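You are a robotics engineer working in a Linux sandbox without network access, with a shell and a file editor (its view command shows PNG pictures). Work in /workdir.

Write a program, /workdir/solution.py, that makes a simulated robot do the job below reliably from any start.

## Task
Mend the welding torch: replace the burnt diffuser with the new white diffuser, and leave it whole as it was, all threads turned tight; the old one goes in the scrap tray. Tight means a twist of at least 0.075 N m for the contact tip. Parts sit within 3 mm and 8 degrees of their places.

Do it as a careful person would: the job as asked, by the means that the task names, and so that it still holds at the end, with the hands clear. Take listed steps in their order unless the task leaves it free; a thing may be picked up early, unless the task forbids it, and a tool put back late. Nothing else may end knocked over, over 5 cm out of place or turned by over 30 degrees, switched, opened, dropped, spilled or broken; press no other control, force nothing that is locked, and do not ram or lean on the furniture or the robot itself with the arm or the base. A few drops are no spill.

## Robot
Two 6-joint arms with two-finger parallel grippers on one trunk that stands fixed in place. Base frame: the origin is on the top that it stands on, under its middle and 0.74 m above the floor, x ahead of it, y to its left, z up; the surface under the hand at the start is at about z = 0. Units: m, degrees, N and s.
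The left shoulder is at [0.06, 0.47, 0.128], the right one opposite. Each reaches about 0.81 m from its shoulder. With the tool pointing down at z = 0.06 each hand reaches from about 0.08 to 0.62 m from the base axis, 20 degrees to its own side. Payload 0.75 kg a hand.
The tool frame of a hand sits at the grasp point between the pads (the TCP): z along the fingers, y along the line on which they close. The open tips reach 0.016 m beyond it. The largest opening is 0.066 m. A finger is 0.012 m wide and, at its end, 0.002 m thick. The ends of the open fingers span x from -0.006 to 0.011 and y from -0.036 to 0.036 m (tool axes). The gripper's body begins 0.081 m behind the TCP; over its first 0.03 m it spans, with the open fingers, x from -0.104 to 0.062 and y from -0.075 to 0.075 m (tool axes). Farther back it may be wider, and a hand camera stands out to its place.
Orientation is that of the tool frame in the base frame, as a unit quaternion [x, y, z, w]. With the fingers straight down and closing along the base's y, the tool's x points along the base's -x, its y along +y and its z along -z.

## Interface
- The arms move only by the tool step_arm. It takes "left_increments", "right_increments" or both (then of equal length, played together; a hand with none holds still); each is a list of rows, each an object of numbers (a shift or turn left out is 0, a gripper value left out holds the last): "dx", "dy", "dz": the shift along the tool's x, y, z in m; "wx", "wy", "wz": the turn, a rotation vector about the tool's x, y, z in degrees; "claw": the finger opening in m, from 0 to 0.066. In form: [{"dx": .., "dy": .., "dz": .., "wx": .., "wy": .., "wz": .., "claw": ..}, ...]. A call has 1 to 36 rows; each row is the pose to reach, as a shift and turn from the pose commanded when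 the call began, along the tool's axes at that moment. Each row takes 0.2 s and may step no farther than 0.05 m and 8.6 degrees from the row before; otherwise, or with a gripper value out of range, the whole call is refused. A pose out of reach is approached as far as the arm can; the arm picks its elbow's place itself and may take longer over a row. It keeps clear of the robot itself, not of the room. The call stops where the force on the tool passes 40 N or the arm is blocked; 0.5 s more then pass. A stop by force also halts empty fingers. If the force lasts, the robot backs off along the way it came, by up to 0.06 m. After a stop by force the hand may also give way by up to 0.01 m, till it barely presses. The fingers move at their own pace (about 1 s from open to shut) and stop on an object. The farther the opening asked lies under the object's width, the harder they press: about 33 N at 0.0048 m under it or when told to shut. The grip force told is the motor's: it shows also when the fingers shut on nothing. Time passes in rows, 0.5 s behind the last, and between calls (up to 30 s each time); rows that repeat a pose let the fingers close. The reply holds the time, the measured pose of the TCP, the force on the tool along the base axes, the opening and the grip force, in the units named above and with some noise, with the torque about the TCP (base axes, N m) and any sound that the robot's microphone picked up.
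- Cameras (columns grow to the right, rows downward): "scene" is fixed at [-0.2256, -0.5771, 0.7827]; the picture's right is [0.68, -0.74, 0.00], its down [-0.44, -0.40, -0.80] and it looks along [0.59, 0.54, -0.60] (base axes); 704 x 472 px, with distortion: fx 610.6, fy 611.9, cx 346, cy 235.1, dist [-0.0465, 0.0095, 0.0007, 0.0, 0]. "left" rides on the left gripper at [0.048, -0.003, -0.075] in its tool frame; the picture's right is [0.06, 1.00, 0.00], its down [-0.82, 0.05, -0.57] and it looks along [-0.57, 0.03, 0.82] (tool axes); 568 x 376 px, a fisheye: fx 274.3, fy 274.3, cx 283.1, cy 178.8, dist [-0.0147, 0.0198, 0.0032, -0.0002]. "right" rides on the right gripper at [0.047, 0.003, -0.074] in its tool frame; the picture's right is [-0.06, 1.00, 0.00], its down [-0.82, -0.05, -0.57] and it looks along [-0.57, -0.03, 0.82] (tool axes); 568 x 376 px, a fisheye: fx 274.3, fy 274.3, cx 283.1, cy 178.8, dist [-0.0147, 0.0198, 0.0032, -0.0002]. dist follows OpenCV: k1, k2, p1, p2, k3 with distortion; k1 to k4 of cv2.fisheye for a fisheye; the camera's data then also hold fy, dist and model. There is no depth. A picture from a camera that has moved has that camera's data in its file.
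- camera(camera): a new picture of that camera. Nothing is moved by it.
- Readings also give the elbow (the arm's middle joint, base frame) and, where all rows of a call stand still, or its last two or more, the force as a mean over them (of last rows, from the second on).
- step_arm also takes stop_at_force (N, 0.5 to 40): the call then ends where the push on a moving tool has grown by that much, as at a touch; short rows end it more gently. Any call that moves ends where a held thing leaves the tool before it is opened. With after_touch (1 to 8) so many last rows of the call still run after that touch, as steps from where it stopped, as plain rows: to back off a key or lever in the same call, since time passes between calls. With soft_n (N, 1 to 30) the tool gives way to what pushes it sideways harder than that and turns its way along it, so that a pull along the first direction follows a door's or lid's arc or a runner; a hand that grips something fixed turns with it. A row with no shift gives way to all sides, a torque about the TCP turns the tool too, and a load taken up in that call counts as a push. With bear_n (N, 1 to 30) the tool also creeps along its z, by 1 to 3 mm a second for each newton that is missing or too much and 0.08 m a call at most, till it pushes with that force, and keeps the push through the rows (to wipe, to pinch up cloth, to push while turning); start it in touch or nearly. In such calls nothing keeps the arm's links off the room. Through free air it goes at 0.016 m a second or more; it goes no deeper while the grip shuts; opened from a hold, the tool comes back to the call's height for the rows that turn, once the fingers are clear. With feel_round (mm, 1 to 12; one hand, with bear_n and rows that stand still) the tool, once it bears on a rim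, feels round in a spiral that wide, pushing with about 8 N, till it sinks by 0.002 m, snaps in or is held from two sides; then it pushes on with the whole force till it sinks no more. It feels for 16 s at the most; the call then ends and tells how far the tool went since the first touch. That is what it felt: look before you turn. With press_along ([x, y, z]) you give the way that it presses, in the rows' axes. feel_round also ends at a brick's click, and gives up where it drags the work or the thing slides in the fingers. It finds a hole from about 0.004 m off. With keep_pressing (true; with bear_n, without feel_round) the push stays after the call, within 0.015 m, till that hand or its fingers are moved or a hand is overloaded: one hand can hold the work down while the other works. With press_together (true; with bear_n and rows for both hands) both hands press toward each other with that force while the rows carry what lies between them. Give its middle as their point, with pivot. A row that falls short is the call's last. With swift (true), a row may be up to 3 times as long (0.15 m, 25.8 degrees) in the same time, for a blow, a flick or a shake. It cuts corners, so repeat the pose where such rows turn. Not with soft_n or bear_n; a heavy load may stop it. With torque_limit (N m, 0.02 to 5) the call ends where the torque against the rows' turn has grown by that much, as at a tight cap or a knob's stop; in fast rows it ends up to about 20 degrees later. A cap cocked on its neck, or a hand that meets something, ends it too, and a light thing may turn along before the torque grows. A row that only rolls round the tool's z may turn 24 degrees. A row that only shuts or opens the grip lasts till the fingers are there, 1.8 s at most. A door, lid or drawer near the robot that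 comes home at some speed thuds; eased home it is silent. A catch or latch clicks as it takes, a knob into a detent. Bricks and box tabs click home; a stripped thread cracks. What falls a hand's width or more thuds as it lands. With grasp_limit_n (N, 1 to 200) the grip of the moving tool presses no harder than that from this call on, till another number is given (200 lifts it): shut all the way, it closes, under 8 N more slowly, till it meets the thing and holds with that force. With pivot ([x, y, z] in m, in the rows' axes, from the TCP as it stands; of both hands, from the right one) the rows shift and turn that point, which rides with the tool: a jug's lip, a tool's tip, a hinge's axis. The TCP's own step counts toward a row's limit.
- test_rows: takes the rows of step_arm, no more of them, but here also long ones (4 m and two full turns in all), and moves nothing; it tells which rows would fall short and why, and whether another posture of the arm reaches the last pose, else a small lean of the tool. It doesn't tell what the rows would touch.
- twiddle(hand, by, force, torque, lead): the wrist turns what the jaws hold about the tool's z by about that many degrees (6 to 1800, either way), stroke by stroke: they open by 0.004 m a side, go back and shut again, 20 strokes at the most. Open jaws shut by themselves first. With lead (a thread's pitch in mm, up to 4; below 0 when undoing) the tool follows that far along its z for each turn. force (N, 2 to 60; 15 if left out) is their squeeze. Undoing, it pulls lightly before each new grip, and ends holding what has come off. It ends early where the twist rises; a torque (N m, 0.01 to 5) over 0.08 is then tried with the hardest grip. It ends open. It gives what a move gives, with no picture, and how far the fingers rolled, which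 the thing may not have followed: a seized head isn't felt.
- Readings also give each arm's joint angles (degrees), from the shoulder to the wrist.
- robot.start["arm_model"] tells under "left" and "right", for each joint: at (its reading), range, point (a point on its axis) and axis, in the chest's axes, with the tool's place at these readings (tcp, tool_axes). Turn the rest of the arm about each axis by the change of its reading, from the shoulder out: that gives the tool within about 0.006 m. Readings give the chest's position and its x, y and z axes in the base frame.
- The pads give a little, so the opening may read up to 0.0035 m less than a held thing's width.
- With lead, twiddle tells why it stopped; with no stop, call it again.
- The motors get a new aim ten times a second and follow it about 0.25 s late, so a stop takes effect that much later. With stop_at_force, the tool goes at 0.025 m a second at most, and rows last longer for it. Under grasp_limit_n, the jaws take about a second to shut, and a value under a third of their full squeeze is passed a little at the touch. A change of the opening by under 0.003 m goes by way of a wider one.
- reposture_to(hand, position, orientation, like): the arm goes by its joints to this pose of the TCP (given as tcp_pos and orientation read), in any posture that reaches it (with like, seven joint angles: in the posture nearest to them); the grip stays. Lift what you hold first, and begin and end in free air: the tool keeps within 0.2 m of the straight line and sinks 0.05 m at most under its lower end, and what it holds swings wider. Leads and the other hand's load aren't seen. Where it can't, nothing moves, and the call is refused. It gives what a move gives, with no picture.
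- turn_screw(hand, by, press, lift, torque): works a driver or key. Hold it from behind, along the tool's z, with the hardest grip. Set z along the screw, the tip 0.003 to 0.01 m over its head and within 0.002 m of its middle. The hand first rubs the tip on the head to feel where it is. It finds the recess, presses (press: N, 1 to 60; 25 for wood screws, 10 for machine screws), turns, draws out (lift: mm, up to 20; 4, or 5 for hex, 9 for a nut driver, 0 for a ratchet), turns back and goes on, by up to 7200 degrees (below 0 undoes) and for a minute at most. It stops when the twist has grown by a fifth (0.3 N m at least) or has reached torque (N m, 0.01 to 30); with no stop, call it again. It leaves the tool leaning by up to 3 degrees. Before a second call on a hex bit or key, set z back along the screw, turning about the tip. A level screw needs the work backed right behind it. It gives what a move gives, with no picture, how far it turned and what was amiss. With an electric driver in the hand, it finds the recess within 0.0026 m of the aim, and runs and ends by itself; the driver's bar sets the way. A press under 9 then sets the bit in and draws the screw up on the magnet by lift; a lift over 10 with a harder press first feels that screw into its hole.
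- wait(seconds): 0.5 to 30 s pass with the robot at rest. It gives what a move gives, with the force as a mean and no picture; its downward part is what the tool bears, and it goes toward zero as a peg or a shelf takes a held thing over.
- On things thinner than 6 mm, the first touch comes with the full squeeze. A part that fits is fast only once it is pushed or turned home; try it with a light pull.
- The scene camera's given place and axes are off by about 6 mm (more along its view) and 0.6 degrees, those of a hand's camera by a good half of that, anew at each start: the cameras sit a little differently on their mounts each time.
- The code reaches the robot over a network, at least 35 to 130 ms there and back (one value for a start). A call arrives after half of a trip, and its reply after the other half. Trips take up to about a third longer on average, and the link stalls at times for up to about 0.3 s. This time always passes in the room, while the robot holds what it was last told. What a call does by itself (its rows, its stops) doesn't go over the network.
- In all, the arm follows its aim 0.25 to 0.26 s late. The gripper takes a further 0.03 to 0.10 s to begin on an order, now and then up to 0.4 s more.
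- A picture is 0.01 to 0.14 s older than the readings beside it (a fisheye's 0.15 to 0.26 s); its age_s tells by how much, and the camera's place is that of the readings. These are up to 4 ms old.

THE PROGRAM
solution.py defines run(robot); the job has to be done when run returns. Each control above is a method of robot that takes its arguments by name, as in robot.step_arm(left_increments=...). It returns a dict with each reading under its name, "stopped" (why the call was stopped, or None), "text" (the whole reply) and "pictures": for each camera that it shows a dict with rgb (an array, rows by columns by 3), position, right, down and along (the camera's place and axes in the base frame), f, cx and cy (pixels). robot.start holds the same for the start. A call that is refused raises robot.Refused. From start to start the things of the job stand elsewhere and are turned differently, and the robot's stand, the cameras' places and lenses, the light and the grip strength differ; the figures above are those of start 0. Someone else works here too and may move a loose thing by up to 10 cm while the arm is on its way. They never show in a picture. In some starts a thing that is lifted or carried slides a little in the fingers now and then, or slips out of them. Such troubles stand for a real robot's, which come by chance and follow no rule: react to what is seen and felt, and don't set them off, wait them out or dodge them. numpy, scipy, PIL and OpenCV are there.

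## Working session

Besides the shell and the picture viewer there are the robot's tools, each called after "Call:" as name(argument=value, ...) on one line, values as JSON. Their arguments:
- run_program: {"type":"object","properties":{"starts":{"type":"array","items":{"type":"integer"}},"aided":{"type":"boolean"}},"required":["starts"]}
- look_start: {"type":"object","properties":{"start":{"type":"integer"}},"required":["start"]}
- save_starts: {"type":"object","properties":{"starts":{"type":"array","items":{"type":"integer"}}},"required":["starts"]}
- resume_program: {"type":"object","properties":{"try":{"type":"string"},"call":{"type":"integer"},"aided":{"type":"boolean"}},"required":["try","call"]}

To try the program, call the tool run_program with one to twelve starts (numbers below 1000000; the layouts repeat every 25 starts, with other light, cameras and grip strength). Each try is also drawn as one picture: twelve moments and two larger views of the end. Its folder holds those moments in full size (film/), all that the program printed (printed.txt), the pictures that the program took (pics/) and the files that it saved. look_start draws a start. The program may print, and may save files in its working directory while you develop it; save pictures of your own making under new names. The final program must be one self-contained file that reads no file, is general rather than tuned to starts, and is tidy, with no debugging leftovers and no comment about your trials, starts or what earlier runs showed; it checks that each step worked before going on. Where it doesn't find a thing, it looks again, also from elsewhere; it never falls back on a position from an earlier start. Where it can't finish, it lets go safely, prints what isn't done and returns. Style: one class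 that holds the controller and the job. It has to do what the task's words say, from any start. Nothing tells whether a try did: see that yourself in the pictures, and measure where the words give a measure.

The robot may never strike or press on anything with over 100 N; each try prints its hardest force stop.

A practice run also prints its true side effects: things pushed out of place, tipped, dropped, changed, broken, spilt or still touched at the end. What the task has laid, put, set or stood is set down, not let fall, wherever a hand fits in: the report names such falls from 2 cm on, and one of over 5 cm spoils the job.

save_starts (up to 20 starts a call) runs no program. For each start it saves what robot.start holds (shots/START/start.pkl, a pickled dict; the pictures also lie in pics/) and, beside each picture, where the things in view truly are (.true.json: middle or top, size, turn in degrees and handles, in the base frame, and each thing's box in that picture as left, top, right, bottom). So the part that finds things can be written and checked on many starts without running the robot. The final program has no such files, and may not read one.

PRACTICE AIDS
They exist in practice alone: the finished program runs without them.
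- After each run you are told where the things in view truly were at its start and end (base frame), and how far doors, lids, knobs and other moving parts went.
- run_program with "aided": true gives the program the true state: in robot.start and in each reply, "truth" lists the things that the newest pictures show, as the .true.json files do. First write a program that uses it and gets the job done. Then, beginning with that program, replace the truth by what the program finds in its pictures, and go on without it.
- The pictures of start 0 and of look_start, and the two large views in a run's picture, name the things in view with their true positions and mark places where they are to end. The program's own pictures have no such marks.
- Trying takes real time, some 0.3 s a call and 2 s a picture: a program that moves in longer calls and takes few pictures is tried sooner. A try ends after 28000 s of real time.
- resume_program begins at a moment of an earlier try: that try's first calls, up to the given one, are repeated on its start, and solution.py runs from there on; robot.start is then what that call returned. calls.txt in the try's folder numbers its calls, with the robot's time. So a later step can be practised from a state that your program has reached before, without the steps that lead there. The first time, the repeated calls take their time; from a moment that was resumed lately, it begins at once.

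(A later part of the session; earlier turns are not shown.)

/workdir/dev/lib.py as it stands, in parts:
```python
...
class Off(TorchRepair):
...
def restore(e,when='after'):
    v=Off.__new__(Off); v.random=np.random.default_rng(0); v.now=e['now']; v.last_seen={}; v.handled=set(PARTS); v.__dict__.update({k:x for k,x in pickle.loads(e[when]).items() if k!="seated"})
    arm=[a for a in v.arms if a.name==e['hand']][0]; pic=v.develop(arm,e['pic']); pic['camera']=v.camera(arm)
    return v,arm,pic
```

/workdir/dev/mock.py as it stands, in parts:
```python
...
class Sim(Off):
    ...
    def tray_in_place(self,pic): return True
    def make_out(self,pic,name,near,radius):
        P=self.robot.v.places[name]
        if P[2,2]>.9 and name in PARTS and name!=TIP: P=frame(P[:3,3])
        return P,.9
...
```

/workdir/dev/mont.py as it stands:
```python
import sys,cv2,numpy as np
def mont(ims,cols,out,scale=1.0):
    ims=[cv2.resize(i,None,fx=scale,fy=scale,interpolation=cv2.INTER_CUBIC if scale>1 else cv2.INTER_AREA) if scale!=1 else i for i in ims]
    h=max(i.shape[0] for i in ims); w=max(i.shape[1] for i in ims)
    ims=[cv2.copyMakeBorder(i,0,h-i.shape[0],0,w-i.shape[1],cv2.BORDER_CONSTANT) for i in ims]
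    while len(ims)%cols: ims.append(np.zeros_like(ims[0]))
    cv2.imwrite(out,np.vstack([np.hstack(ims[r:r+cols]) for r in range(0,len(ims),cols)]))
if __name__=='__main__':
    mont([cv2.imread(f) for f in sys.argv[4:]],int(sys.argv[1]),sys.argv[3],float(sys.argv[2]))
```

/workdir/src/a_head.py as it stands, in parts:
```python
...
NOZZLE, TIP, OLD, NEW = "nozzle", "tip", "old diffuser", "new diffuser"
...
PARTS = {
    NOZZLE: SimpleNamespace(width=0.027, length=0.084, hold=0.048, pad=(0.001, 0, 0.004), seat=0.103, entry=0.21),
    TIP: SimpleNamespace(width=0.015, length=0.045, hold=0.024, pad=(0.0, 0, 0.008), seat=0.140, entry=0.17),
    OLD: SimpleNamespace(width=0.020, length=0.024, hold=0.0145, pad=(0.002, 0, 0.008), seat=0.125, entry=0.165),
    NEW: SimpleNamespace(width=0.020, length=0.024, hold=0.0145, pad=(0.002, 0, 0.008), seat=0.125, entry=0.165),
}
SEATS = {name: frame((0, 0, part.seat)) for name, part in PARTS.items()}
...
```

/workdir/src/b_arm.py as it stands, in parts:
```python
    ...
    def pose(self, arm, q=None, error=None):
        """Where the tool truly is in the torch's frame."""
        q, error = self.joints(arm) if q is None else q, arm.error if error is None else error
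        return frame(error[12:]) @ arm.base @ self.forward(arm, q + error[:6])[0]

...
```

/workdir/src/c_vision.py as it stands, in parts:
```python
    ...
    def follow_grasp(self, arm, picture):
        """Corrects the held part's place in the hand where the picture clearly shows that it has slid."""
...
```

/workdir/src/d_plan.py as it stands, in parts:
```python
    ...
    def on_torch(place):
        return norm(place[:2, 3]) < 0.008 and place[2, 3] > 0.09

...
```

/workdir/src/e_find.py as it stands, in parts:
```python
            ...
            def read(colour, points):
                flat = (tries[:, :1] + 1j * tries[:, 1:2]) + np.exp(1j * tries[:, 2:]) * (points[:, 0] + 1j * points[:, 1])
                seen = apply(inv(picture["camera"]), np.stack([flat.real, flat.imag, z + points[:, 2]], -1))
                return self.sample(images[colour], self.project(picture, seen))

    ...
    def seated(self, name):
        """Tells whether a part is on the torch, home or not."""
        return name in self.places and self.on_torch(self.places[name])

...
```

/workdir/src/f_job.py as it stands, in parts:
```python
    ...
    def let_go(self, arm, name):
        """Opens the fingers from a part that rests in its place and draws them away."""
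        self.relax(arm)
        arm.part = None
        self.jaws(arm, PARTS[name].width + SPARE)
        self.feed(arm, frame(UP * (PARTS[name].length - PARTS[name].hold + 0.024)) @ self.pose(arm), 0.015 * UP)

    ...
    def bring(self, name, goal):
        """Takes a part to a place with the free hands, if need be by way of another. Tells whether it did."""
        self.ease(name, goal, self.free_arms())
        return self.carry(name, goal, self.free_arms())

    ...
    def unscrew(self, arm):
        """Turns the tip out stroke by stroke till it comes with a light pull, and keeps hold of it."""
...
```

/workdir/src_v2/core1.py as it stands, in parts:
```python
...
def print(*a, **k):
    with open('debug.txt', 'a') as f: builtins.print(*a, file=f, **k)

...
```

```bash
cd /workdir && cat src/e_find.py
```

```text
    # ---- Finding ----

    def look(self, arm):
        """Takes a picture and corrects from it the arm's error estimate and the held part's place in the hand."""
        self.now = self.robot.wait(seconds=0.5)
        self.check_hold(arm)
        picture = self.develop(arm, self.robot.camera(camera=arm.name)["pictures"][arm.name])
        moved, arm.seen_at = min(np.abs(self.joints(arm) - arm.seen_at).max(), 1), self.joints(arm)
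        wander = np.repeat([0.0007 + 0.0026 * moved, 0, 0.0002 + 0.0008 * moved], [6, 6, 3])
        arm.covariance = arm.covariance + np.diag(wander ** 2)
        if arm.part:
            picture["camera"] = self.camera(arm)
            self.follow_grasp(arm, picture)
        picture["sure"] = arm.tied and self.refine(arm, picture)
        picture["camera"] = self.camera(arm)
        return picture

    def views(self, arm, targets, distance):
        """Looks at each place on the table in turn, from the near side and from the far side."""
        for target, heading in product(targets, (0, 180)):
            reach = target - self.shoulder(arm)
            azimuth = np.degrees(np.arctan2(reach[1], reach[0]))
            back = frame(-apply(arm.mount, distance * unit(np.array([0, -0.4, 1]))))
            for tilt in (0, 10, 20, 30, 40):
                q = self.solve(arm, tool(target, azimuth, tilt) @ spin(azimuth - heading) @ back)
                if q is not None and q[2] > 0.5 and self.clearance(arm, q, 0.066) > 3:
                    self.go(arm, q, None if arm.part else 0.066)
                    yield self.look(arm)
                    break

    def likeness(self, picture, name, colour):
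        """For each pixel, from -1 to 1, whether it has the colour rather than that of what is known there."""
        seen, shows = tones(picture["smooth"]), ~picture["hidden"]
        green = seen[shows][:, 1] - seen[shows][:, ::2].max(1)
        table = np.median(seen[shows][green >= np.percentile(green, 80)], axis=0)
        numbers, drawn = self.draw(picture, self.in_view(picture["camera"], **{name: None}))
        known = tones([d.colour or colour for d in drawn])[numbers]
        step, change = tones(colour) - known, seen - table + tones(TABLE) - known
        size = np.maximum(norm(step, axis=2), 1e-3)
        along = (change * step).sum(2) / size ** 2
        astray = norm(change - along[..., None] * step, axis=2) / size
        likeness = np.clip(2 * along - 1, -1, 1) * np.exp(-(astray / 1.2) ** 2) * (shows & (size > 0.1))
        likeness[[0, -1]] = likeness[:, [0, -1]] = 0
        return np.float32(likeness)

    def probes(self, pieces, posture):
        """Points just inside some pieces, and points round their foot."""
        corners = apply(posture, np.vstack([p.points for p in pieces]))
        low, high = corners.min(0), corners.max(0)
        points = self.random.uniform(low, high, (1000, 3))
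        local = np.c_[apply(inv(posture), points), np.ones(1000)]
        depths = np.min([(local @ p.planes.T).max(1) for p in pieces], axis=0)
        half, ring = (high - low)[:2] / 2, lathe([(1, 0)]).points[:, :2]
        ring = ring / np.abs(ring).max(1, keepdims=True) * (half + np.clip(0.3 * half.min(), 0.004, 0.02))
        return points[np.abs(depths + 0.0017) < 0.0013][:40], np.c_[ring + (low + high)[:2] / 2, np.full(len(ring), low[2])]

    def search(self, picture, name, near, radius, posture=STILL):
        """The likeliest places of a thing within a radius of a point, by its colours alone, with scores."""
        solids = [p for p in SHAPES[name] if p.colour and p.planes is not None]
        cues = {colour: self.probes([p for p in solids if p.colour == colour], posture) for colour in
                dict.fromkeys(p.colour for p in solids)} or {PAPER: LEAFLET_RIM}
        images = {colour: self.likeness(picture, name, colour) for colour in cues}
        size = min(0.2, norm(np.ptp(np.vstack([inside for inside, _ in cues.values()]), axis=0)[:2]))

        def heights(tries):
            levels = (0.003, 0.004, 0.008, 0.014) if name in PARTS else ()
            return np.max([0 * tries[:, 0]] + [z * (self.distances(
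                np.c_[tries[:, :2], np.full(len(tries), z - 0.0005)], only=("base", "tray")) < 0) for z in levels], axis=0)

        def scores(tries):
            def read(colour, points):
                flat = (tries[:, :1] + 1j * tries[:, 1:2]) + np.exp(1j * tries[:, 2:]) * (points[:, 0] + 1j * points[:, 1])
                seen = apply(inv(picture["camera"]), np.stack([flat.real, flat.imag, z + points[:, 2]], -1))
                return self.sample(images[colour], self.project(picture, seen))

            z = heights(tries)[:, None]
            if name == "leaflet":
                paper, table = (read(PAPER, points) for points in LEAFLET_RIM)
                return 2.6 * np.clip(np.minimum(paper, -table), 0, 0.5).sum(1) / (15 + (paper * table != 0).sum(1))
            return np.mean([0.6 * read(colour, inside).mean(1) - 0.4 * read(colour, around).mean(1)
                            for colour, (inside, around) in cues.items()], axis=0)

        span = [radius, radius, 0.7 if name == "leaflet" else np.pi]
        tries = np.r_[near[:2], 0] + self.random.uniform(-1, 1, (32000, 3)) * span
        on_table = np.abs(apply(inv(self.arms[0].base), tries * [1, 1, 0])[:, :2] - [0.31, 0]) < [0.28, 0.64]
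        tries = tries[on_table.all(1)]
        marks, found = scores(tries), []
        for _ in range(5):
            best = tries[np.argmax(marks)]
            marks[norm((tries - best) * [1, 1, size / 2 * (name not in PARTS)], axis=1) < max(0.4 * size, 0.015)] = -1
            for scale in (0.12, 0.05, 0.02):
                close = np.vstack([best, best + self.random.normal(size=(500, 3)) * scale * [size, size, span[2]]])
                best = close[np.argmax(scores(close))]
            place = frame((*best[:2], heights(best[None])[0])) @ spin(np.degrees(best[2])) @ posture
            found.append((scores(best[None])[0], place))
        self.note("search", name, [(round(float(s), 2), (p[:2, 3] * 1e3).round().tolist()) for s, p in found])
        return sorted(found, key=lambda pair: -pair[0])

    def make_out(self, picture, name, near, radius):
        """The place near a point at which a picture best shows a thing, and how well, from 0 to 1."""
        if name == "leaflet":
            return self.search(picture, name, near, radius)[0][::-1]
        expected = [self.places[name]] if name in self.places else []
        if name == "tray":
            place = self.search(picture, name, near, radius)[0][1]
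            return max((self.locate(picture, name, guess, guess, (0, 0, 0.1, 0.008, 0.008, 0))
                        for guess in expected + [place, place @ spin(90)]), key=lambda fit: fit[1])
        part, fits = PARTS[name], [(None, 0)]
        middle = frame(UP * part.length / 2)
        lying = frame(UP * part.width / 2) @ spin(90, 1) @ spin(90) @ inv(middle)
        guesses = [place for posture in ((lying,) if name == TIP else (STILL, lying))
                   for score, place in self.search(picture, name, near, radius, posture)[:4] if score > 0.2]
        if name in (NOZZLE, TIP):
            guesses += [place @ middle @ spin(180, 1) @ inv(middle) for place in guesses if place[2, 2] < 0.5]
        for place in guesses + [place for place in expected if not self.on_torch(place)]:
            doubt = (0.005, 0.005, 0.25 * (place[2, 2] < 0.5), 0.0025, 0.0025, 0.0015)
            fits.append(self.locate(picture, name, place, frame((place @ middle)[:3, 3]), doubt))
        if norm(near[:2]) < 0.025 and name in self.handled:
            fits.append(self.locate_along(picture, name, SEATS[name], STEM_TOP - part.seat, 0.3 * (name == TIP)))
        return max(((place, share + 0.12 * any(share and norm(gap(place @ middle, at @ middle)[3:]) < 0.012 for at in expected))
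                    for place, share in fits), key=lambda fit: fit[1])

    def spot(self, picture, name, near, radius):
        """Notes a thing's place if the picture shows it, and forgets it if not. Tells whether it shows."""
        place, score = self.make_out(picture, name, near, radius)
        self.places.pop(name, None)
        if score > SEEN:
            self.note_place(name, place)
            self.note("spotted", name, round(score, 2), (place[:3, 3] * 1e3).round(1), place[:3, 2].round(2))
        return score > SEEN

    def note_place(self, name, place):
        self.places[name], self.last_seen[name] = place, place[:3, 3] * [1, 1, 0]

    def seated(self, name):
        """Tells whether a part is on the torch, home or not."""
        return name in self.places and self.on_torch(self.places[name])

    def home(self, name):
        return self.seated(name) and self.places[name][2, 3] < PARTS[name].seat + 0.003

    def table_grid(self, arm):
        return apply(arm.base, [(x, y, 0) for y in (0.1, -0.15, 0.33) for x in (0.3, 0.16, 0.44)])

    def tour(self, name):
        """Gives pictures, and the points that they aim at, of where a thing was last and then of all the table."""
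        targets = [(self.last_seen[name], 2)] if name in self.last_seen else []
        for target, count in targets + [(target, 1) for target in self.table_grid(self.arms[0])]:
            for arm in sorted(self.arms, key=lambda arm: norm(target - self.shoulder(arm)) + 0.3 * bool(arm.part))[:count]:
                for picture in self.views(arm, [target], 0.33):
                    yield picture, target

    def find(self, name):
        """A thing's place. If it isn't known, looks for it till a picture shows it plainly or all are taken."""
        if name not in self.places:
            best = None, SEEN
            for picture, target in self.tour(name):
                best = max(best, self.make_out(picture, name, target, 0.25), key=lambda fit: fit[1])
                self.note("tour", name, round(best[1], 2), None if best[0] is None else (best[0][:3, 3] * 1e3).round(1))
                if best[1] > (PLAIN if name in PARTS else SEEN):
                    break
            if best[0] is None:
                raise RuntimeError("the %s was not found" % name)
            self.note_place(name, best[0])
        return self.places[name]

    def check_tray(self, arm):
        """Sees from above where the tray stands now."""
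        target = self.last_seen["tray"]
        if not any(self.spot(picture, "tray", target, 0.13) for picture in self.views(arm, [target], 0.33)):
            self.find("tray")

    def tray_in_place(self, picture):
        """Tells whether a picture is red just where the tray should show."""
        numbers, drawn = self.draw(picture, self.in_view(picture["camera"]))
        expected = np.array([d.name == "tray" for d in drawn])[numbers] & ~picture["hidden"]
        red = self.likeness(picture, "tray", RED) > 0
        self.note("tray overlap", round((expected & red).sum() / (1 + (expected | red).sum()), 2))
        return (expected & red).sum() >= 0.65 * (expected | red).sum()

    def find_fixture(self, arm, picture):
        """Ties an arm's frame to the torch's, if the picture shows its base plate and the rack."""
        score, place = self.search(picture, "base", self.table_grid(arm)[0], 0.3)[0]
        before = arm.base, arm.error, arm.covariance, dict(self.places)
        arm.base = inv(place) @ arm.base
        self.places.update({"base": STILL, "torch": STILL}, **{name: SEATS[name] for name in (NOZZLE, TIP, OLD)})
        marks = apply(inv(self.camera(arm)), [(0, -0.035, 0.008), (-0.05, 0.2, 0.014)])
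        slope = np.vstack([np.array([self.project(picture, apply(inv(nudge(1e-4 * e)), mark)) - self.project(picture, mark)
                                     for e in np.eye(6)]).T / 1e-4 for mark in marks]) @ self.camera_slope(arm)
        self.correct(arm, slope, np.zeros(4), inv(inv(slope @ arm.covariance @ slope.T) + np.eye(4) / 4 ** 2))
        arm.tied = picture["sure"] = score > 0.3 and self.refine(arm, picture) and self.refine(arm, picture)
        if not arm.tied:
            arm.base, arm.error, arm.covariance, self.places = before
        elif not self.other(arm).tied:
            self.other(arm).base = arm.base
        picture["camera"] = self.camera(arm)
        return arm.tied

    def survey(self, arm):
        """Calibrates an arm on its own fingers and on the fixture, and notes the other things in view."""
        calibrated = self.calibrate(arm, self.develop(arm, self.robot.start["pictures"][arm.name]))
        self.rest(self.other(arm))
        self.rest(arm)
        for picture in self.views(arm, self.table_grid(arm), 0.42):
            calibrated = calibrated or self.calibrate(arm, picture)
            picture["camera"] = self.camera(arm)
            if calibrated and self.find_fixture(arm, picture):
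                break
        else:
            raise RuntimeError("the %s hand didn't find the torch" % arm.name)
        for picture in chain([picture], self.views(arm, [np.array([0, 0.04, 0])], 0.36)):
            for name in ("leaflet", "tray", NEW):
                if name not in self.places and picture["sure"]:
                    self.spot(picture, name, (0, 0), 0.35)
```

```bash
cd /workdir && cat src/f_job.py src/z_tail.py
```

```text
    # ---- Handling ----

    def reach_for(self, arm, name, grasp, roll=None):
        """Brings the open fingers round a part, and turns its noted place to suit them. Gives the access used."""
        part, steady = PARTS[name], self.seated(name)
        for _ in range(5):
            place = self.places[name]
            access = self.access(arm, name, place, grasp, True, roll)
            if access is None:
                raise RuntimeError("the %s can't be reached" % name)
            self.go(arm, access.hover, access.opening)
            picture = self.look(arm)
            if not steady and not self.spot(picture, name, place[:3, 3], 0.13):
                raise RuntimeError("the %s is no longer where it was" % name)
            middle = UP * part.length / 2
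            shift = apply(self.places[name], middle) - apply(place, middle)
            along = place[:3, 2] @ self.places[name][:3, 2]
            along = abs(along) if name in (OLD, NEW) else along
            if norm(shift) < 0.005 and along > 0.988 and (picture["sure"] or not steady):
                break
        else:
            raise RuntimeError("the %s couldn't be made out" % name)
        axis = self.places[name][:3, 2]
        turn = np.cross(place[:3, 2], axis * np.sign(place[:3, 2] @ axis)) * UP
        change = frame(apply(self.places[name], middle), rot(turn)) @ frame(-apply(place, middle))
        self.places[name], pose = change @ access.place, change @ access.pose
        self.settle(arm, frame(access.away) @ pose, part.pad, 0.0015)
        arm.way_out = unit(access.away)
        if self.feed(arm, pose, -0.012 * arm.way_out, part.pad) > 0.004:
            if not steady:
                del self.places[name]
            raise RuntimeError("the fingers met something on their way to the %s" % name)
        if steady:
            self.look(arm)
        self.settle(arm, pose, part.pad, 0.0007)
        return access

    def grip(self, arm, name):
        """Shuts the fingers on a part and notes how it lies between them."""
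        self.jaws(arm, 0.0)
        self.note("grip", name, self.opening(arm))
        if abs(self.opening(arm) - PARTS[name].width) > 0.005:
            self.handled.add(name)
            self.last_seen[name] = self.places.pop(name)[:3, 3] * [1, 1, 0]
            raise RuntimeError("the fingers missed the %s" % name)
        grasp = inv(self.pose(arm)) @ self.places[name]
        arm.grasp = frame((0, -apply(grasp, UP * PARTS[name].hold)[1], 0)) @ grasp

    def lift(self, arm, name, away):
        """Draws a gripped part from its place by a shift. Tells whether it came."""
        arm.part, place = name, self.places.pop(name)
        self.handled.add(name)
        goal = frame(away) @ (place @ inv(arm.grasp) if self.on_torch(place) else self.pose(arm))
        step, force = (0.004, PULL) if name == TIP and self.on_torch(place) else (0.01, 2 * PULL)
        if self.feed(arm, goal, step * unit(away), arm.grasp[:3, 3], force) < 0.003:
            return True
        arm.part, self.places[name] = None, place
        self.relax(arm)
        return False

    def pick(self, arm, name, grasp):
        access = self.reach_for(arm, name, grasp)
        self.grip(arm, name)
        if not self.lift(arm, name, access.away):
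            raise RuntimeError("the %s doesn't come off" % name)

    def hover(self, arm, goal, roll=None):
        """Takes the held part to over its place. Gives the access to it."""
        name = arm.part
        for _ in range(4):
            grasp, access = arm.grasp, self.access(arm, name, goal, arm.grasp, False, roll)
            if access is None:
                raise RuntimeError("the %s can't be brought to its place" % name)
            self.go(arm, access.hover)
            picture = self.look(arm)
            if self.in_tray(goal) and not self.tray_in_place(picture):
                self.check_tray(arm)
                goal = self.scrap_place()
            elif grasp is arm.grasp and norm(self.joints(arm) - access.hover) < 0.2:
                return access
        raise RuntimeError("the %s couldn't be lined up with its place" % name)

    def insert(self, arm, goal, roll=None):
        """Lowers the held part onto the table, or onto or into the torch, till it rests there. Gives that place."""
        def at(height, offset=(0, 0)):
            return access.place @ frame((*offset, height - seat)) @ inv(arm.grasp)

        def lower(height, step, offset=(0, 0), force=None):
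            return height + self.feed(arm, at(height, offset), -step * UP, arm.grasp[:3, 3], force)

        def draw_back(offset):
            self.feed(arm, at(STEM_TOP + 0.005, offset), 0.005 * UP, arm.grasp[:3, 3])

        name, seat, access = arm.part, goal[2, 3], self.hover(arm, goal, roll)
        beside = (0, 0.005 * (name == TIP))
        self.settle(arm, at(seat + access.away[2], beside), arm.grasp[:3, 3], 0.0015)
        if not self.on_torch(goal):
            if lower(seat + 0.006, 0.012) < seat + 0.008:
                lower(seat - 0.008, 0.003)
            return access.place
        if name == TIP:  # a touch beside the thread's mouth tells how far the tip stands out of the fingers
            lower(STEM_TOP + 0.012, 0.01, beside)
            rim = lower(STEM_TOP - 0.007, 0.004, beside)
            self.note("rim", round((rim - STEM_TOP) * 1e3, 1))
            if rim < STEM_TOP - 0.0055:
                raise RuntimeError("the tip missed the torch")
            arm.grasp = arm.grasp @ frame(UP * (STEM_TOP - rim))
            draw_back(beside)
        elif lower(STEM_TOP + 0.005, 0.01) > STEM_TOP + 0.009:
            raise RuntimeError("the %s met something over the torch" % name)
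        for offset in 0.0015 * np.array([(0, 0), (0, 0), (1, 0), (-1, 0), (0, 1), (0, -1), (2, 0), (-2, 0)]):
            self.look(arm)
            self.settle(arm, at(STEM_TOP + 0.004, offset), arm.grasp[:3, 3], 0.0004)
            if lower(seat - 0.006, 0.003, offset) < STEM_TOP - (0.0025 if name == TIP else 0.012):
                break
            draw_back(offset)
        else:
            raise RuntimeError("the %s doesn't go on" % name)
        if name == NOZZLE and "snap" not in self.now["text"]:
            lower(seat - 0.015, 0.004, force=PUSH)
        return access.place

    def let_go(self, arm, name):
        """Opens the fingers from a part that rests in its place and draws them away."""
        self.relax(arm)
        arm.part = None
        self.jaws(arm, PARTS[name].width + SPARE)
        self.feed(arm, frame(UP * (PARTS[name].length - PARTS[name].hold + 0.024)) @ self.pose(arm), 0.015 * UP)

    def put(self, arm, goal):
        """Sets the held part down and sees where it then is."""
        name, scrapping = arm.part, self.in_tray(goal)
        if scrapping:
            self.check_tray(arm)
        place = self.insert(arm, self.scrap_place() if scrapping else goal)
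        self.note_place(name, place)
        self.let_go(arm, name)
        if not self.spot(self.look(arm), name, place[:3, 3], 0.08):
            self.find(name)
        if scrapping:
            self.check_tray(arm)

    def free_arms(self):
        return [arm for arm in self.arms if not arm.part]

    def carry(self, name, goal, arms):
        """Takes a part to a place with a single grip, if one of the arms can. Tells whether it did."""
        plan = self.plan(arms, name, self.find(name), goal)
        if plan:
            self.note("carry", name, plan.arm.name, plan.lean, round(plan.cost, 2), (goal[:3, 3] * 1e3).round())
            self.pick(plan.arm, name, plan.grasp)
            self.put(plan.arm, goal)
        return bool(plan)

    def fitting_cost(self, **supposed):
        """What it would cost the helper to bring the new diffuser to the torch, with things as supposed."""
        places, self.places = self.places, dict(self.places, **supposed)
        plan = NEW in places and not self.seated(NEW) and self.plan([self.helper], NEW, places[NEW], SEATS[NEW])
        self.places = places
        return plan.cost if plan else np.inf

    def set_aside(self, name, takers, goal, budget=np.inf):
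        """Stands a part on a free spot from which one of the takers can bring it to the goal, if both ways
        together cost less than the budget. Tells whether it did."""
        holder = next((arm for arm in self.arms if arm.part == name), None)
        source = self.pose(holder) if holder else self.find(name)
        taking = holder or self.plan(self.free_arms(), name, source)
        if not taking or not holder and taking.cost > budget:
            return False
        options, fitting = [], np.inf if name == NEW else self.fitting_cost()
        for spot in self.free_spots(name, (source[:3, 3] + goal[:3, 3]) / 2)[:60]:
            there = (self.access(holder, name, spot, holder.grasp, False) if holder
                     else self.plan(self.free_arms(), name, source, spot))
            back = there and self.plan(takers, name, spot, goal)
            if back and (fitting == np.inf or self.fitting_cost(**{name: spot}) < fitting + 0.3):
                options.append((there.cost + back.cost + 0.05 * len(options), spot))
                if len(options) > min(2 * min(cost for cost, _ in options), 4):
                    break
        cost, spot = min(options, key=lambda option: option[0], default=(np.inf, None))
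        if cost >= budget:
            return False
        if holder:
            self.put(holder, spot)
        return bool(holder) or self.carry(name, spot, self.free_arms())

    def ease(self, name, goal, arms):
        """Moves a part to a free spot if its way to the goal is barred for the arms, or much easier from there."""
        plan = self.plan(arms, name, self.find(name), goal)
        if not plan or plan.cost > 1.2:
            self.set_aside(name, arms, goal, plan.cost - 0.4 if plan else np.inf)

    def bring(self, name, goal):
        """Takes a part to a place with the free hands, if need be by way of another. Tells whether it did."""
        self.ease(name, goal, self.free_arms())
        return self.carry(name, goal, self.free_arms())

    # ---- The tip's thread ----

    def roll_room(self, arm, way):
        """How far the wrist can still roll by whole flats of the tip: undoing for way 1, tightening for -1."""
        return 60 * int((arm.limits[5, 1] - 0.15 - way * self.joints(arm)[5]) / np.radians(60))

    def regrip(self, arm, way):
        """Opens from the tip, rolls back to make room for another stroke that way, and grips it again."""
        self.relax(arm)
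        self.jaws(arm, PARTS[TIP].width + 0.011)
        back = -way * self.roll_room(arm, -way)
        self.roll(arm, back)
        self.places[TIP] = self.places[TIP] @ spin(back)
        self.settle(arm, self.places[TIP] @ inv(self.grasp_for(TIP, 0)), PARTS[TIP].pad, 0.001)
        self.grip(arm, TIP)

    def note_turn(self, degrees):
        """Moves the tip's noted place along its thread."""
        height = self.places[TIP][2, 3]
        rise = np.clip(height + PITCH * degrees / 360, SEATS[TIP][2, 3], TIP_LOOSE[2, 3]) - height
        self.places[TIP] = frame(UP * rise) @ self.places[TIP] @ spin(degrees)

    def unscrew(self, arm):
        """Turns the tip out stroke by stroke till it comes with a light pull, and keeps hold of it."""
        self.reach_for(arm, TIP, self.grasp_for(TIP, 0), roll=-135)
        self.grip(arm, TIP)
        for _ in range(14):
            stroke = self.roll_room(arm, 1)
            if not self.roll(arm, stroke):
                raise RuntimeError("the tip doesn't turn")
            self.note_turn(stroke)
            if self.places[TIP][2, 3] > TIP_LOOSE[2, 3] - 0.0001 and self.lift(arm, TIP, 0.015 * UP):
                return
            self.regrip(arm, 1)
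        raise RuntimeError("the tip doesn't come out")

    def wind(self, arm, stroke):
        """Turns the tip in by a stroke, or where it binds in small steps till it is tight. Tells whether it is."""
        start, left = self.joints(arm)[5], stroke
        for _ in range(8):
            if left < 3:
                break
            creeping = not self.roll(arm, -left, pace=6, torque_limit=0.07) or self.twist(arm) > BINDING
            self.note("wind", round(left), creeping, round(np.degrees(self.joints(arm)[5]), 1), round(self.twist(arm), 3))
            for count in range(75 * creeping):
                self.roll(arm, -2)
                self.note("   creep", round(np.degrees(start - self.joints(arm)[5]), 1), round(self.twist(arm), 3))
                if self.twist(arm) > TIGHT:
                    self.note_turn(np.degrees(self.joints(arm)[5] - start))
                    return True
                if count > 4 and self.twist(arm) < BINDING or self.joints(arm)[5] < arm.limits[5, 0] + 0.08:
                    break
            left = stroke - np.degrees(start - self.joints(arm)[5])
        self.note_turn(left - stroke)
        return False

    def screw_in(self, arm):
        """Starts the tip in its thread and turns it in till it is tight.

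        The first stroke is a short one, so that the last begins well before the tip binds."""
        square = self.grasp_for(TIP, 0)
        if not arm.part and not self.seated(TIP) and not self.bring(TIP, TIP_LOOSE):
            raise RuntimeError("the tip can't be brought back to the torch")
        if arm.part and norm(gap(arm.grasp, square) * [0.04, 0.04, 0, 1, 1, 0.7]) > 0.003:
            self.put(arm, TIP_LOOSE)
        if arm.part:
            self.note_place(TIP, self.insert(arm, TIP_LOOSE, roll=135))
            arm.part = None
        else:
            self.reach_for(arm, TIP, square, roll=135)
            self.grip(arm, TIP)
        for count in range(12):
            if self.wind(arm, 240 if count else 120):
                break
            if not count and self.lift(arm, TIP, 0.008 * UP):
                raise RuntimeError("the tip's thread didn't take")
            self.regrip(arm, -1)
        else:
            raise RuntimeError("the tip doesn't get tight")
        if self.places[TIP][2, 3] > SEATS[TIP][2, 3] + 0.002:
            raise RuntimeError("the tip binds before it is home")
        self.tight = True
        self.let_go(arm, TIP)

    # ---- The job ----

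    def scrap_place(self):
        return self.find("tray") @ frame(UP * 0.004)

    def in_tray(self, place):
        return "tray" in self.places and (np.abs((inv(self.places["tray"]) @ place)[:2, 3]) < (0.05, 0.06)).all()

    def scrapped(self):
        return OLD in self.places and self.in_tray(self.places[OLD])

    def prepare(self):
        """Makes sure that both arms are calibrated, every thing's place is known and each arm has its task."""
        for arm in self.arms:
            if not arm.tied:
                self.survey(arm)
        for name in ("leaflet", "tray", *PARTS):
            if not any(arm.part == name for arm in self.arms):
                self.find(name)
        if not self.turner:
            self.mark("surveyed")
            ways = [self.access(arm, TIP, SEATS[TIP], self.grasp_for(TIP, 0), True) for arm in self.arms]
            self.turner = self.arms[int(np.argmin([way.cost if way else np.inf for way in ways]))]
            self.helper = self.other(self.turner)
        for arm in self.arms:
            if arm.part and (arm.part != TIP or arm is self.helper):
                if not self.set_aside(arm.part, self.arms, self.scrap_place() if arm.part == OLD else SEATS[arm.part]):
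                    raise RuntimeError("there is no place to set the %s down" % arm.part)

    def swap_diffusers(self):
        """One hand takes the tip out and holds it while the other changes the diffusers."""
        if self.seated(TIP):
            if self.seated(NOZZLE):
                self.ease(NEW, SEATS[NEW], [self.helper])
                self.mark("nozzle")
                if not self.set_aside(NOZZLE, self.arms, SEATS[NOZZLE]):
                    raise RuntimeError("there is no way to take the nozzle off")
            self.ease(NEW, SEATS[NEW], [self.helper])
            self.mark("unscrew")
            self.unscrew(self.turner)
        if self.seated(OLD):
            self.mark("old")
            if not self.carry(OLD, self.scrap_place(), self.free_arms()):
                self.set_aside(OLD, self.arms, self.scrap_place())
        self.mark("new")
        if self.seated(OLD) or not self.bring(NEW, SEATS[NEW]):
            if self.turner.part:
                self.put(self.turner, TIP_LOOSE)
            raise RuntimeError("one hand alone can't swap the diffusers")
        if not self.home(NEW):
            raise RuntimeError("the new diffuser isn't home")

    def mend(self):
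        """Does what is left of the job, from whatever state it is in."""
        self.prepare()
        if not self.home(NEW):
            self.swap_diffusers()
        if not self.tight:
            self.mark("screw")
            self.screw_in(self.turner)
        if not self.home(NOZZLE):
            self.mark("close")
            self.bring(NOZZLE, SEATS[NOZZLE])
        if not self.scrapped():
            self.mark("scrap")
            self.bring(OLD, self.scrap_place())
        if self.undone():
            raise RuntimeError("not done yet: " + self.undone())

    def undone(self):
        steps = {"the new diffuser isn't on": self.home(NEW), "the tip isn't tightened": self.tight,
                 "the nozzle isn't back on": self.tight and self.home(NOZZLE), "the old diffuser isn't in the tray": self.scrapped()}
        return "; ".join(step for step, done in steps.items() if not done)

    def back_off(self, arm):
        """After a step has failed, frees a hand from the work and draws it up."""
        self.now = self.robot.wait(seconds=0.5)
        self.attempt(self.check_hold, arm)
        if not arm.resting and self.pose(arm)[2, 3] < 0.26:
            self.relax(arm)
            if not arm.part and self.opening(arm) < 0.03:
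                self.jaws(arm, self.opening(arm) + SPARE)
            sleeved = arm.part == NOZZLE and norm(self.pose(arm)[:2, 3]) < 0.02
            goal = frame(arm.way_out * (0.095 if sleeved else 0.045)) @ self.pose(arm)
            self.feed(arm, goal, 0.012 * arm.way_out, force=2 * PULL * sleeved)

    def put_away(self, arm):
        """Sets down what a hand still holds and takes it clear of the work."""
        if arm.part == TIP and not self.seated(NOZZLE):
            self.attempt(self.put, arm, TIP_LOOSE)
        for spot in self.free_spots(arm.part, self.pose(arm)[:3, 3]) if arm.part else ():
            if arm.part and self.access(arm, arm.part, spot, arm.grasp, False):
                self.attempt(self.put, arm, spot)
        self.rest(arm)

    def attempt(self, step, *arguments):
        """Runs a step. Tells whether it worked, and prints why if it didn't."""
        try:
            step(*arguments)
        except (RuntimeError, self.robot.Refused) as trouble:
            print("Trouble:", trouble)
            self.note("trouble", trouble)
            return False
        return True

    def run(self):
        self.hold_still()
        self.keep_on()

    def keep_on(self):
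        for _ in range(15):
            if self.attempt(self.mend):
                break
            for arm in self.arms:
                self.attempt(self.back_off, arm)
        for arm in sorted(self.arms, key=lambda arm: arm.resting):
            self.attempt(self.put_away, arm)
        print("Not done: " + self.undone() if self.undone() else "The torch is mended.")


def run(robot):
    TorchRepair(robot).run()
```

```bash
cd /workdir && cat src/devwrap.py dev/build.py dev/lib.py dev/lg.sh; ls dev runs | head -120
```

```text
# ======== development wrapper ========
import pickle, time, traceback, os
np.set_printoptions(precision=4, suppress=True, linewidth=220)
RESUME = None
TRUE = {"gas nozzle": NOZZLE, "contact tip": TIP, "burnt diffuser": OLD, "white diffuser": NEW, "scrap tray": "tray", "torch leaflet": "leaflet"}


class Counting:
    def __init__(self, robot, dev):
        self.r, self.dev, self.start, self.Refused = robot, dev, robot.start, robot.Refused

    def __getattr__(self, name):
        def call(**kw):
            try:
                rep = getattr(self.r, name)(**kw)
            except self.Refused as e:
                self.dev.note("REFUSED", name, str(e)[:300]); raise
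            self.dev.calls += 1
            if rep.get("truth"): self.dev.truth = rep["truth"]
            extra = [l for l in rep["text"].split("\n") if not l.startswith(("left_", "right_", "chest", "time_s", "left joints", "right joints"))]
            if name != "camera" and (extra or rep.get("stopped")): self.dev.note("  TEXT", name, rep.get("stopped"), extra)
            return rep
        return call


class Dev(TorchRepair):
    def __init__(self, robot):
        self.calls, self.truth, self.log, self.origin, self.cpu = 0, robot.start.get("truth"), [], None, time.process_time()
        self.moves, self.told = [], {}
        self.out = open("debug.txt", "a", buffering=1)
        if "arm_model" in robot.start and robot.start["time_s"] < 0.01:
            super().__init__(Counting(robot, self))
            for t in self.truth or []:
                if t["name"] == "gas nozzle": self.origin = np.array(t["centre"]) * [1, 1, 0]
        else:
            for path in RESUME:
                state = pickle.load(open(path, "rb"))
                if abs(state["now"]["left_tcp_pos"][0] - robot.start["left_tcp_pos"][0]) + abs(state["now"]["right_tcp_pos"][1] - robot.start["right_tcp_pos"][1]) < 0.003: break
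            self.__dict__.update(state); self.robot = Counting(robot, self)
            self.turner, self.helper = [self.arms[i] if i is not None else None for i in self.roles]
            if "left_tcp_pos" in robot.start: self.now = robot.start
            self.note("RESUMED", path)

    def note(self, *words):
        print(f"[{self.calls} {self.now['time_s']:.0f}s]", *words, file=self.out)

    def mark(self, tag):
        self.roles = [None if a is None else int(a is self.arms[1]) for a in (self.turner, self.helper)]
        state = {k: v for k, v in self.__dict__.items() if k not in ("robot", "log", "out", "turner", "helper", "last", "moves")}
        state["now"] = {k: v for k, v in self.now.items() if k != "pictures"}
        pickle.dump(state, open(f"state_{tag}.pkl", "wb"))
        self.note("MARK", tag, "call", self.calls, "cpu", round(time.process_time() - self.cpu))

    def true_parts(self):
        if self.origin is None: return {}
        return {TRUE[t["name"]]: t for t in self.truth or [] if t["name"] in TRUE}

    def compare(self):
        places = dict(self.places, **{a.part: self.pose(a) @ a.grasp for a in self.arms if a.part})
        for name, t in self.true_parts().items():
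            if name in PARTS:
                c = (np.array(t["centre"]) - self.origin) * 1e3
                mine = apply(places[name], UP * PARTS[name].length / 2) * 1e3 if name in places else None
                if (mine is None or norm(c - mine) > 2 or any(a.part == name for a in self.arms)) and self.told.get(name) != tuple(c.round()):
                    self.told[name] = tuple(c.round())
                    self.note("      TRUE", name, c.round(1), "tilt", t["tilt"], "yaw", t["yaw"], "| mine-true", None if mine is None else ((mine - c).round(1), round(float(np.degrees(np.arccos(np.clip(places[name][2, 2], -1, 1)))), 1)))

    def look(self, arm):
        before = pickle.dumps(dict(arms=self.arms, places=self.places, handled=self.handled))
        picture = super().look(arm)
        self.log.append(dict(hand=arm.name, before=before, after=pickle.dumps(dict(arms=self.arms, places=self.places, handled=self.handled)), call=self.calls,
                             pic={k: v for k, v in picture.items() if k not in ("smooth", "hidden")}, truth=self.truth, origin=self.origin,
                             now={k: v for k, v in self.now.items() if k != "pictures"}))
        self.note("LOOK", len(self.log) - 1, arm.name, picture["sure"], "tcp", (self.pose(arm)[:3, 3] * 1e3).round(1), "err", np.degrees(arm.error[:6]).round(1))
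        self.compare()
        return picture

    def drive(self, arm, commands, claw=None):
        q0, u0 = self.joints(arm), self.command(arm)
        done = super().drive(arm, commands, claw)
        import sys
        self.moves.append(dict(arm=arm.name, q0=q0, u0=u0, q=self.joints(arm), u=self.command(arm), f=self.now[arm.name + "_wrist_force"], t=self.now[arm.name + "_wrist_torque"],
                               part=arm.part, w=self.opening(arm), by=sys._getframe(1).f_code.co_name + "/" + sys._getframe(2).f_code.co_name, call=self.calls, time=self.now["time_s"]))
        return done

    def go_on(self):
        self.keep_on()


def run(robot):
    dev = Dev(robot)
    try:
        dev.go_on() if dev.places else dev.run()
    except BaseException:
        dev.note(traceback.format_exc()); print(traceback.format_exc()[-600:])
    finally:
        dev.note("END cpu", round(time.process_time() - dev.cpu))
        pickle.dump(dev.log, open("log.pkl", "wb")); pickle.dump(dev.moves, open("moves.pkl", "wb"))
import sys,re
parts=['a_head','b_arm','c_vision','d_plan','e_find','f_job']
def source(): return ''.join(open(f'/workdir/src/{p}.py').read().rstrip('\n')+'\n'+('\n' if p in('a_head','b_arm') else '') for p in parts)
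if __name__=='__main__':
    s=source()
    if sys.argv[1]=='dev':
        w=open('/workdir/src/devwrap.py').read()
        rs=[a for a in sys.argv[2:] if a.endswith('.pkl')]; ex=[a for a in sys.argv[2:] if a.endswith('.py')]
        w=w.replace('RESUME = None','RESUME = '+repr(['/workdir/'+r for r in rs]))
        s+=w+''.join('\n'+open(e).read() for e in ex)
    open('/workdir/solution.py','w').write(s); compile(s,'s','exec'); print(len(s.split('\n')),'lines')
import sys; sys.path.insert(0,'/workdir/dev')
import pickle, time
from build import source
exec(source())
from cam import start, truth
from mont import mont
np.set_printoptions(precision=4, suppress=True, linewidth=220)
class Off(TorchRepair):
    quiet=False
    def note(self,*w):
        if not self.quiet: print(*w)
def blank(i):
    return Off(SimpleNamespace(start=start(i)))
def overlay(v,pic,scale=2,box=None,names=None):
    things=v.in_view(pic['camera'])
    im=cv2.resize(pic['rgb'][...,::-1],None,fx=scale,fy=scale,interpolation=cv2.INTER_CUBIC)
    E=v.expected_edges(pic,things,things)
    uv=v.project(pic,E[:,:3])
    for p,o in zip(uv,E[:,3:5]):
        c=(p+.5)*scale-.5; cv2.line(im,tuple(np.int32(c.round())),tuple(np.int32((c+o*scale*.7).round())),(0,0,255),1)
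    cs,_=cv2.findContours(cv2.resize(np.uint8(pic['hidden']),None,fx=scale,fy=scale,interpolation=cv2.INTER_NEAREST),cv2.RETR_LIST,cv2.CHAIN_APPROX_NONE); cv2.drawContours(im,cs,-1,(0,160,0),1)
    return im if box is None else im[box[1]*scale:box[3]*scale,box[0]*scale:box[2]*scale]
def restore(e,when='after'):
    v=Off.__new__(Off); v.random=np.random.default_rng(0); v.now=e['now']; v.last_seen={}; v.handled=set(PARTS); v.__dict__.update({k:x for k,x in pickle.loads(e[when]).items() if k!="seated"})
    arm=[a for a in v.arms if a.name==e['hand']][0]; pic=v.develop(arm,e['pic']); pic['camera']=v.camera(arm)
    return v,arm,pic
# usage: lg.sh run from_call to_call [exclude regex]
awk -v a=$2 -v b=$3 '{c=substr($1,2)+0; if ($1 ~ /^\[/ && c>=a && c<=b) print}' /workdir/runs/$1/debug.txt | grep -v "${4:-zzzz}" | sed 's/np.float64//g; s/array//g; s/  */ /g; s/^\[\([0-9]*\) [0-9]*s\]/\1/' | cut -c1-${W:-150}
dev:
R.pkl
ba0.py
base.py
bias.py
build.py
cal0.pkl
cal1.pkl
cam.py
e1.py
e10.py
e11.py
e12.py
e13.py
e14.py
e2.py
e3.py
e4.py
e5.py
e6.py
e7.py
e8.py
e9.py
finger.pkl
fingerba.py
fit0.py
fr.py
fr2.py
held.py
kfit.py
kin.py
lg.sh
lib.py
mock.py
mockall.sh
mont.py
newset.pkl
side.py
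spot0.pkl
spot1.pkl
t1.py
t2.py
t3.py
t4.py
t5.py
t6.py
t7.py
t8.py
t9.py

runs:
003_start0
004_start18
004_start7
004_start9
005_start0
005_start20
005_start23
005_start6
006_start20
007_start20
007_start23
007_start6
008_start20
008_start6
009_start20
010_start20
010_start6
011_start1
011_start13
011_start20
011_start21
012_start13
013_start12
013_start13
013_start3
013_start4
013_start7
013_start9
014_start13
015_start13
016_start13
017_start13
018_start13
019_start13
020_start3
021_start13
022_start1
022_start11
022_start12
022_start13
022_start3
022_start7
```

```bash
cd /workdir && cat > dev/t10.py <<'EOF'
exec(open('/workdir/dev/lib.py').read())
Off.quiet=True
import sys
for run in sys.argv[1:]:
    log=pickle.load(open(f'/workdir/runs/{run}/log.pkl','rb'))
    print(run,len(log))
    for i,e in enumerate(log):
        v,arm,pic=restore(e)
        out=[]
        if arm.part:
            g=arm.grasp; t=time.time(); v.follow_grasp(arm,pic)
            out.append(f"hold {arm.part} changed={g is not arm.grasp}")
            if arm.part==OLD and 'tray' in v.places and norm(v.pose(arm)[:2,3]-v.places['tray'][:2,3])<.05:
                out.append(f"tray {v.tray_in_place(pic)}")
        else:
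            tcp=v.pose(arm)[:3,3]
            for n in PARTS:
                if n in v.places and norm((v.places[n][:3,3]-tcp)[:2])<.03 and (not v.on_torch(v.places[n]) or n==TIP and NOZZLE in v.places and not v.seated(NOZZLE)):
                    t=time.time(); p,s=v.make_out(pic,n,v.places[n][:3,3],.08)
                    out.append(f"{n} {s:.2f} d={None if p is None else ((p[:3,3]-v.places[n][:3,3])*1e3).round(1)} {time.time()-t:.1f}s")
        if out: print(i,arm.name,out)
EOF
python3 dev/t10.py 022_start11 022_start7 2>&1 | cut -c1-170
```

```text
022_start11 37
8 left ['hold nozzle changed=False']
10 left ['tip 0.48 d=[ -78.9    9.1 -132.6] 0.4s']
11 left ['tip 0.00 d=None 0.3s']
14 right ['hold old diffuser changed=False', 'tray True']
15 right ['hold old diffuser changed=False']
16 right ['hold old diffuser changed=False', 'tray True']
17 right ['hold old diffuser changed=False']
18 right ['hold old diffuser changed=False', 'tray True']
19 right ['hold old diffuser changed=False']
20 right ['hold old diffuser changed=False', 'tray True']
21 right ['hold old diffuser changed=False']
22 right ['hold old diffuser changed=False']
24 right ['new diffuser 1.05 d=[-0.   0.1 -0.2] 1.1s']
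25 right ['hold new diffuser changed=False']
26 right ['hold new diffuser changed=False']
28 left ['hold tip changed=False']
29 left ['hold tip changed=False']
30 left ['nozzle 0.97 d=[-2.6  0.2  0.9] 1.3s']
31 left ['hold nozzle changed=False']
32 left ['hold nozzle changed=False']
34 right ['old diffuser 0.99 d=[-1.3  0.6 -0.1] 0.8s']
35 right ['hold old diffuser changed=False', 'tray True']
022_start7 91
2 left ['new diffuser 0.85 d=[-1.  -0.2 -0. ] 0.8s']
8 left ['hold nozzle changed=False']
10 right ['tip 0.40 d=[  34.5  -37.6 -124.5] 0.5s']
11 right ['tip 0.25 d=[  68.7  -80.5 -132.9] 0.4s']
17 left ['hold old diffuser changed=False', 'tray True']
18 right ['hold tip changed=False']
19 left ['hold old diffuser changed=False', 'tray True']
20 right ['hold tip changed=False']
21 left ['hold old diffuser changed=False', 'tray True']
22 right ['hold tip changed=False']
23 left ['hold old diffuser changed=False', 'tray True']
24 right ['hold tip changed=False']
25 left ['hold old diffuser changed=False']
27 left ['new diffuser 0.96 d=[-0.4  0.2 -0.3] 1.0s']
28 left ['hold new diffuser changed=False']
29 left ['hold new diffuser changed=False']
33 left ['hold new diffuser changed=False']
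34 left ['hold new diffuser changed=False']
35 left ['hold new diffuser changed=False']
39 left ['hold new diffuser changed=False']
40 left ['hold new diffuser changed=False']
41 left ['hold new diffuser changed=False']
42 left ['hold new diffuser changed=False']
43 left ['hold new diffuser changed=False']
44 left ['hold new diffuser changed=False']
48 left ['hold new diffuser changed=False']
49 left ['hold new diffuser changed=False']
53 left ['hold new diffuser changed=False']
54 left ['hold new diffuser changed=False']
58 left ['hold new diffuser changed=False']
59 left ['hold new diffuser changed=False']
61 right ['hold tip changed=False']
62 right ['hold tip changed=False']
63 right ['hold tip changed=False']
64 right ['hold tip changed=False']
65 right ['hold tip changed=False']
66 right ['hold tip changed=False']
67 right ['hold tip changed=False']
68 right ['hold tip changed=False']
69 right ['hold tip changed=False']
70 right ['hold tip changed=False']
71 right ['hold tip changed=False']
72 right ['hold tip changed=False']
73 right ['hold tip changed=False']
74 right ['hold tip changed=False']
75 right ['hold tip changed=False']
76 right ['hold tip changed=False']
77 right ['tip 0.93 d=[0.1 0.1 0. ] 0.7s']
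78 right ['tip 0.81 d=[0.5 0.  0.2] 0.6s']
79 right ['hold tip changed=False']
80 right ['hold tip changed=False']
81 left ['nozzle 0.99 d=[-0.3 -0.2  0.9] 1.2s']
82 left ['hold nozzle changed=False']
83 left ['hold nozzle changed=False']
85 left ['old diffuser 0.97 d=[ 2.  -1.4 -1.1] 0.9s']
86 left ['hold old diffuser changed=False']
88 right ['old diffuser 0.92 d=[ 1.1 -0.3 -0.4] 1.0s']
89 right ['hold old diffuser changed=False', 'tray True']
```

```bash
cd /workdir && python3 - <<'EOF'
p='src/f_job.py'; s=open(p).read()
s=s.replace('''        if self.places[TIP][2, 3] > SEATS[TIP][2, 3] + 0.002:
            raise RuntimeError("the tip binds before it is home")
        self.tight = True
        self.let_go(arm, TIP)
''','''        self.let_go(arm, TIP)
        if self.places[TIP][2, 3] > SEATS[TIP][2, 3] + 0.002:
            self.unscrew(arm)
            raise RuntimeError("the tip bound before it was home")
        self.tight = True
''')
s=s.replace('''        if self.seated(OLD) or not self.bring(NEW, SEATS[NEW]):
            if self.turner.part:
''','''        if self.seated(OLD) or not self.bring(NEW, SEATS[NEW]):
            if not self.seated(NEW):
                self.places.pop(NEW, None)
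            if self.turner.part:
''')
open(p,'w').write(s)
EOF
python3 dev/build.py dev
```

```text
1556 lines
```

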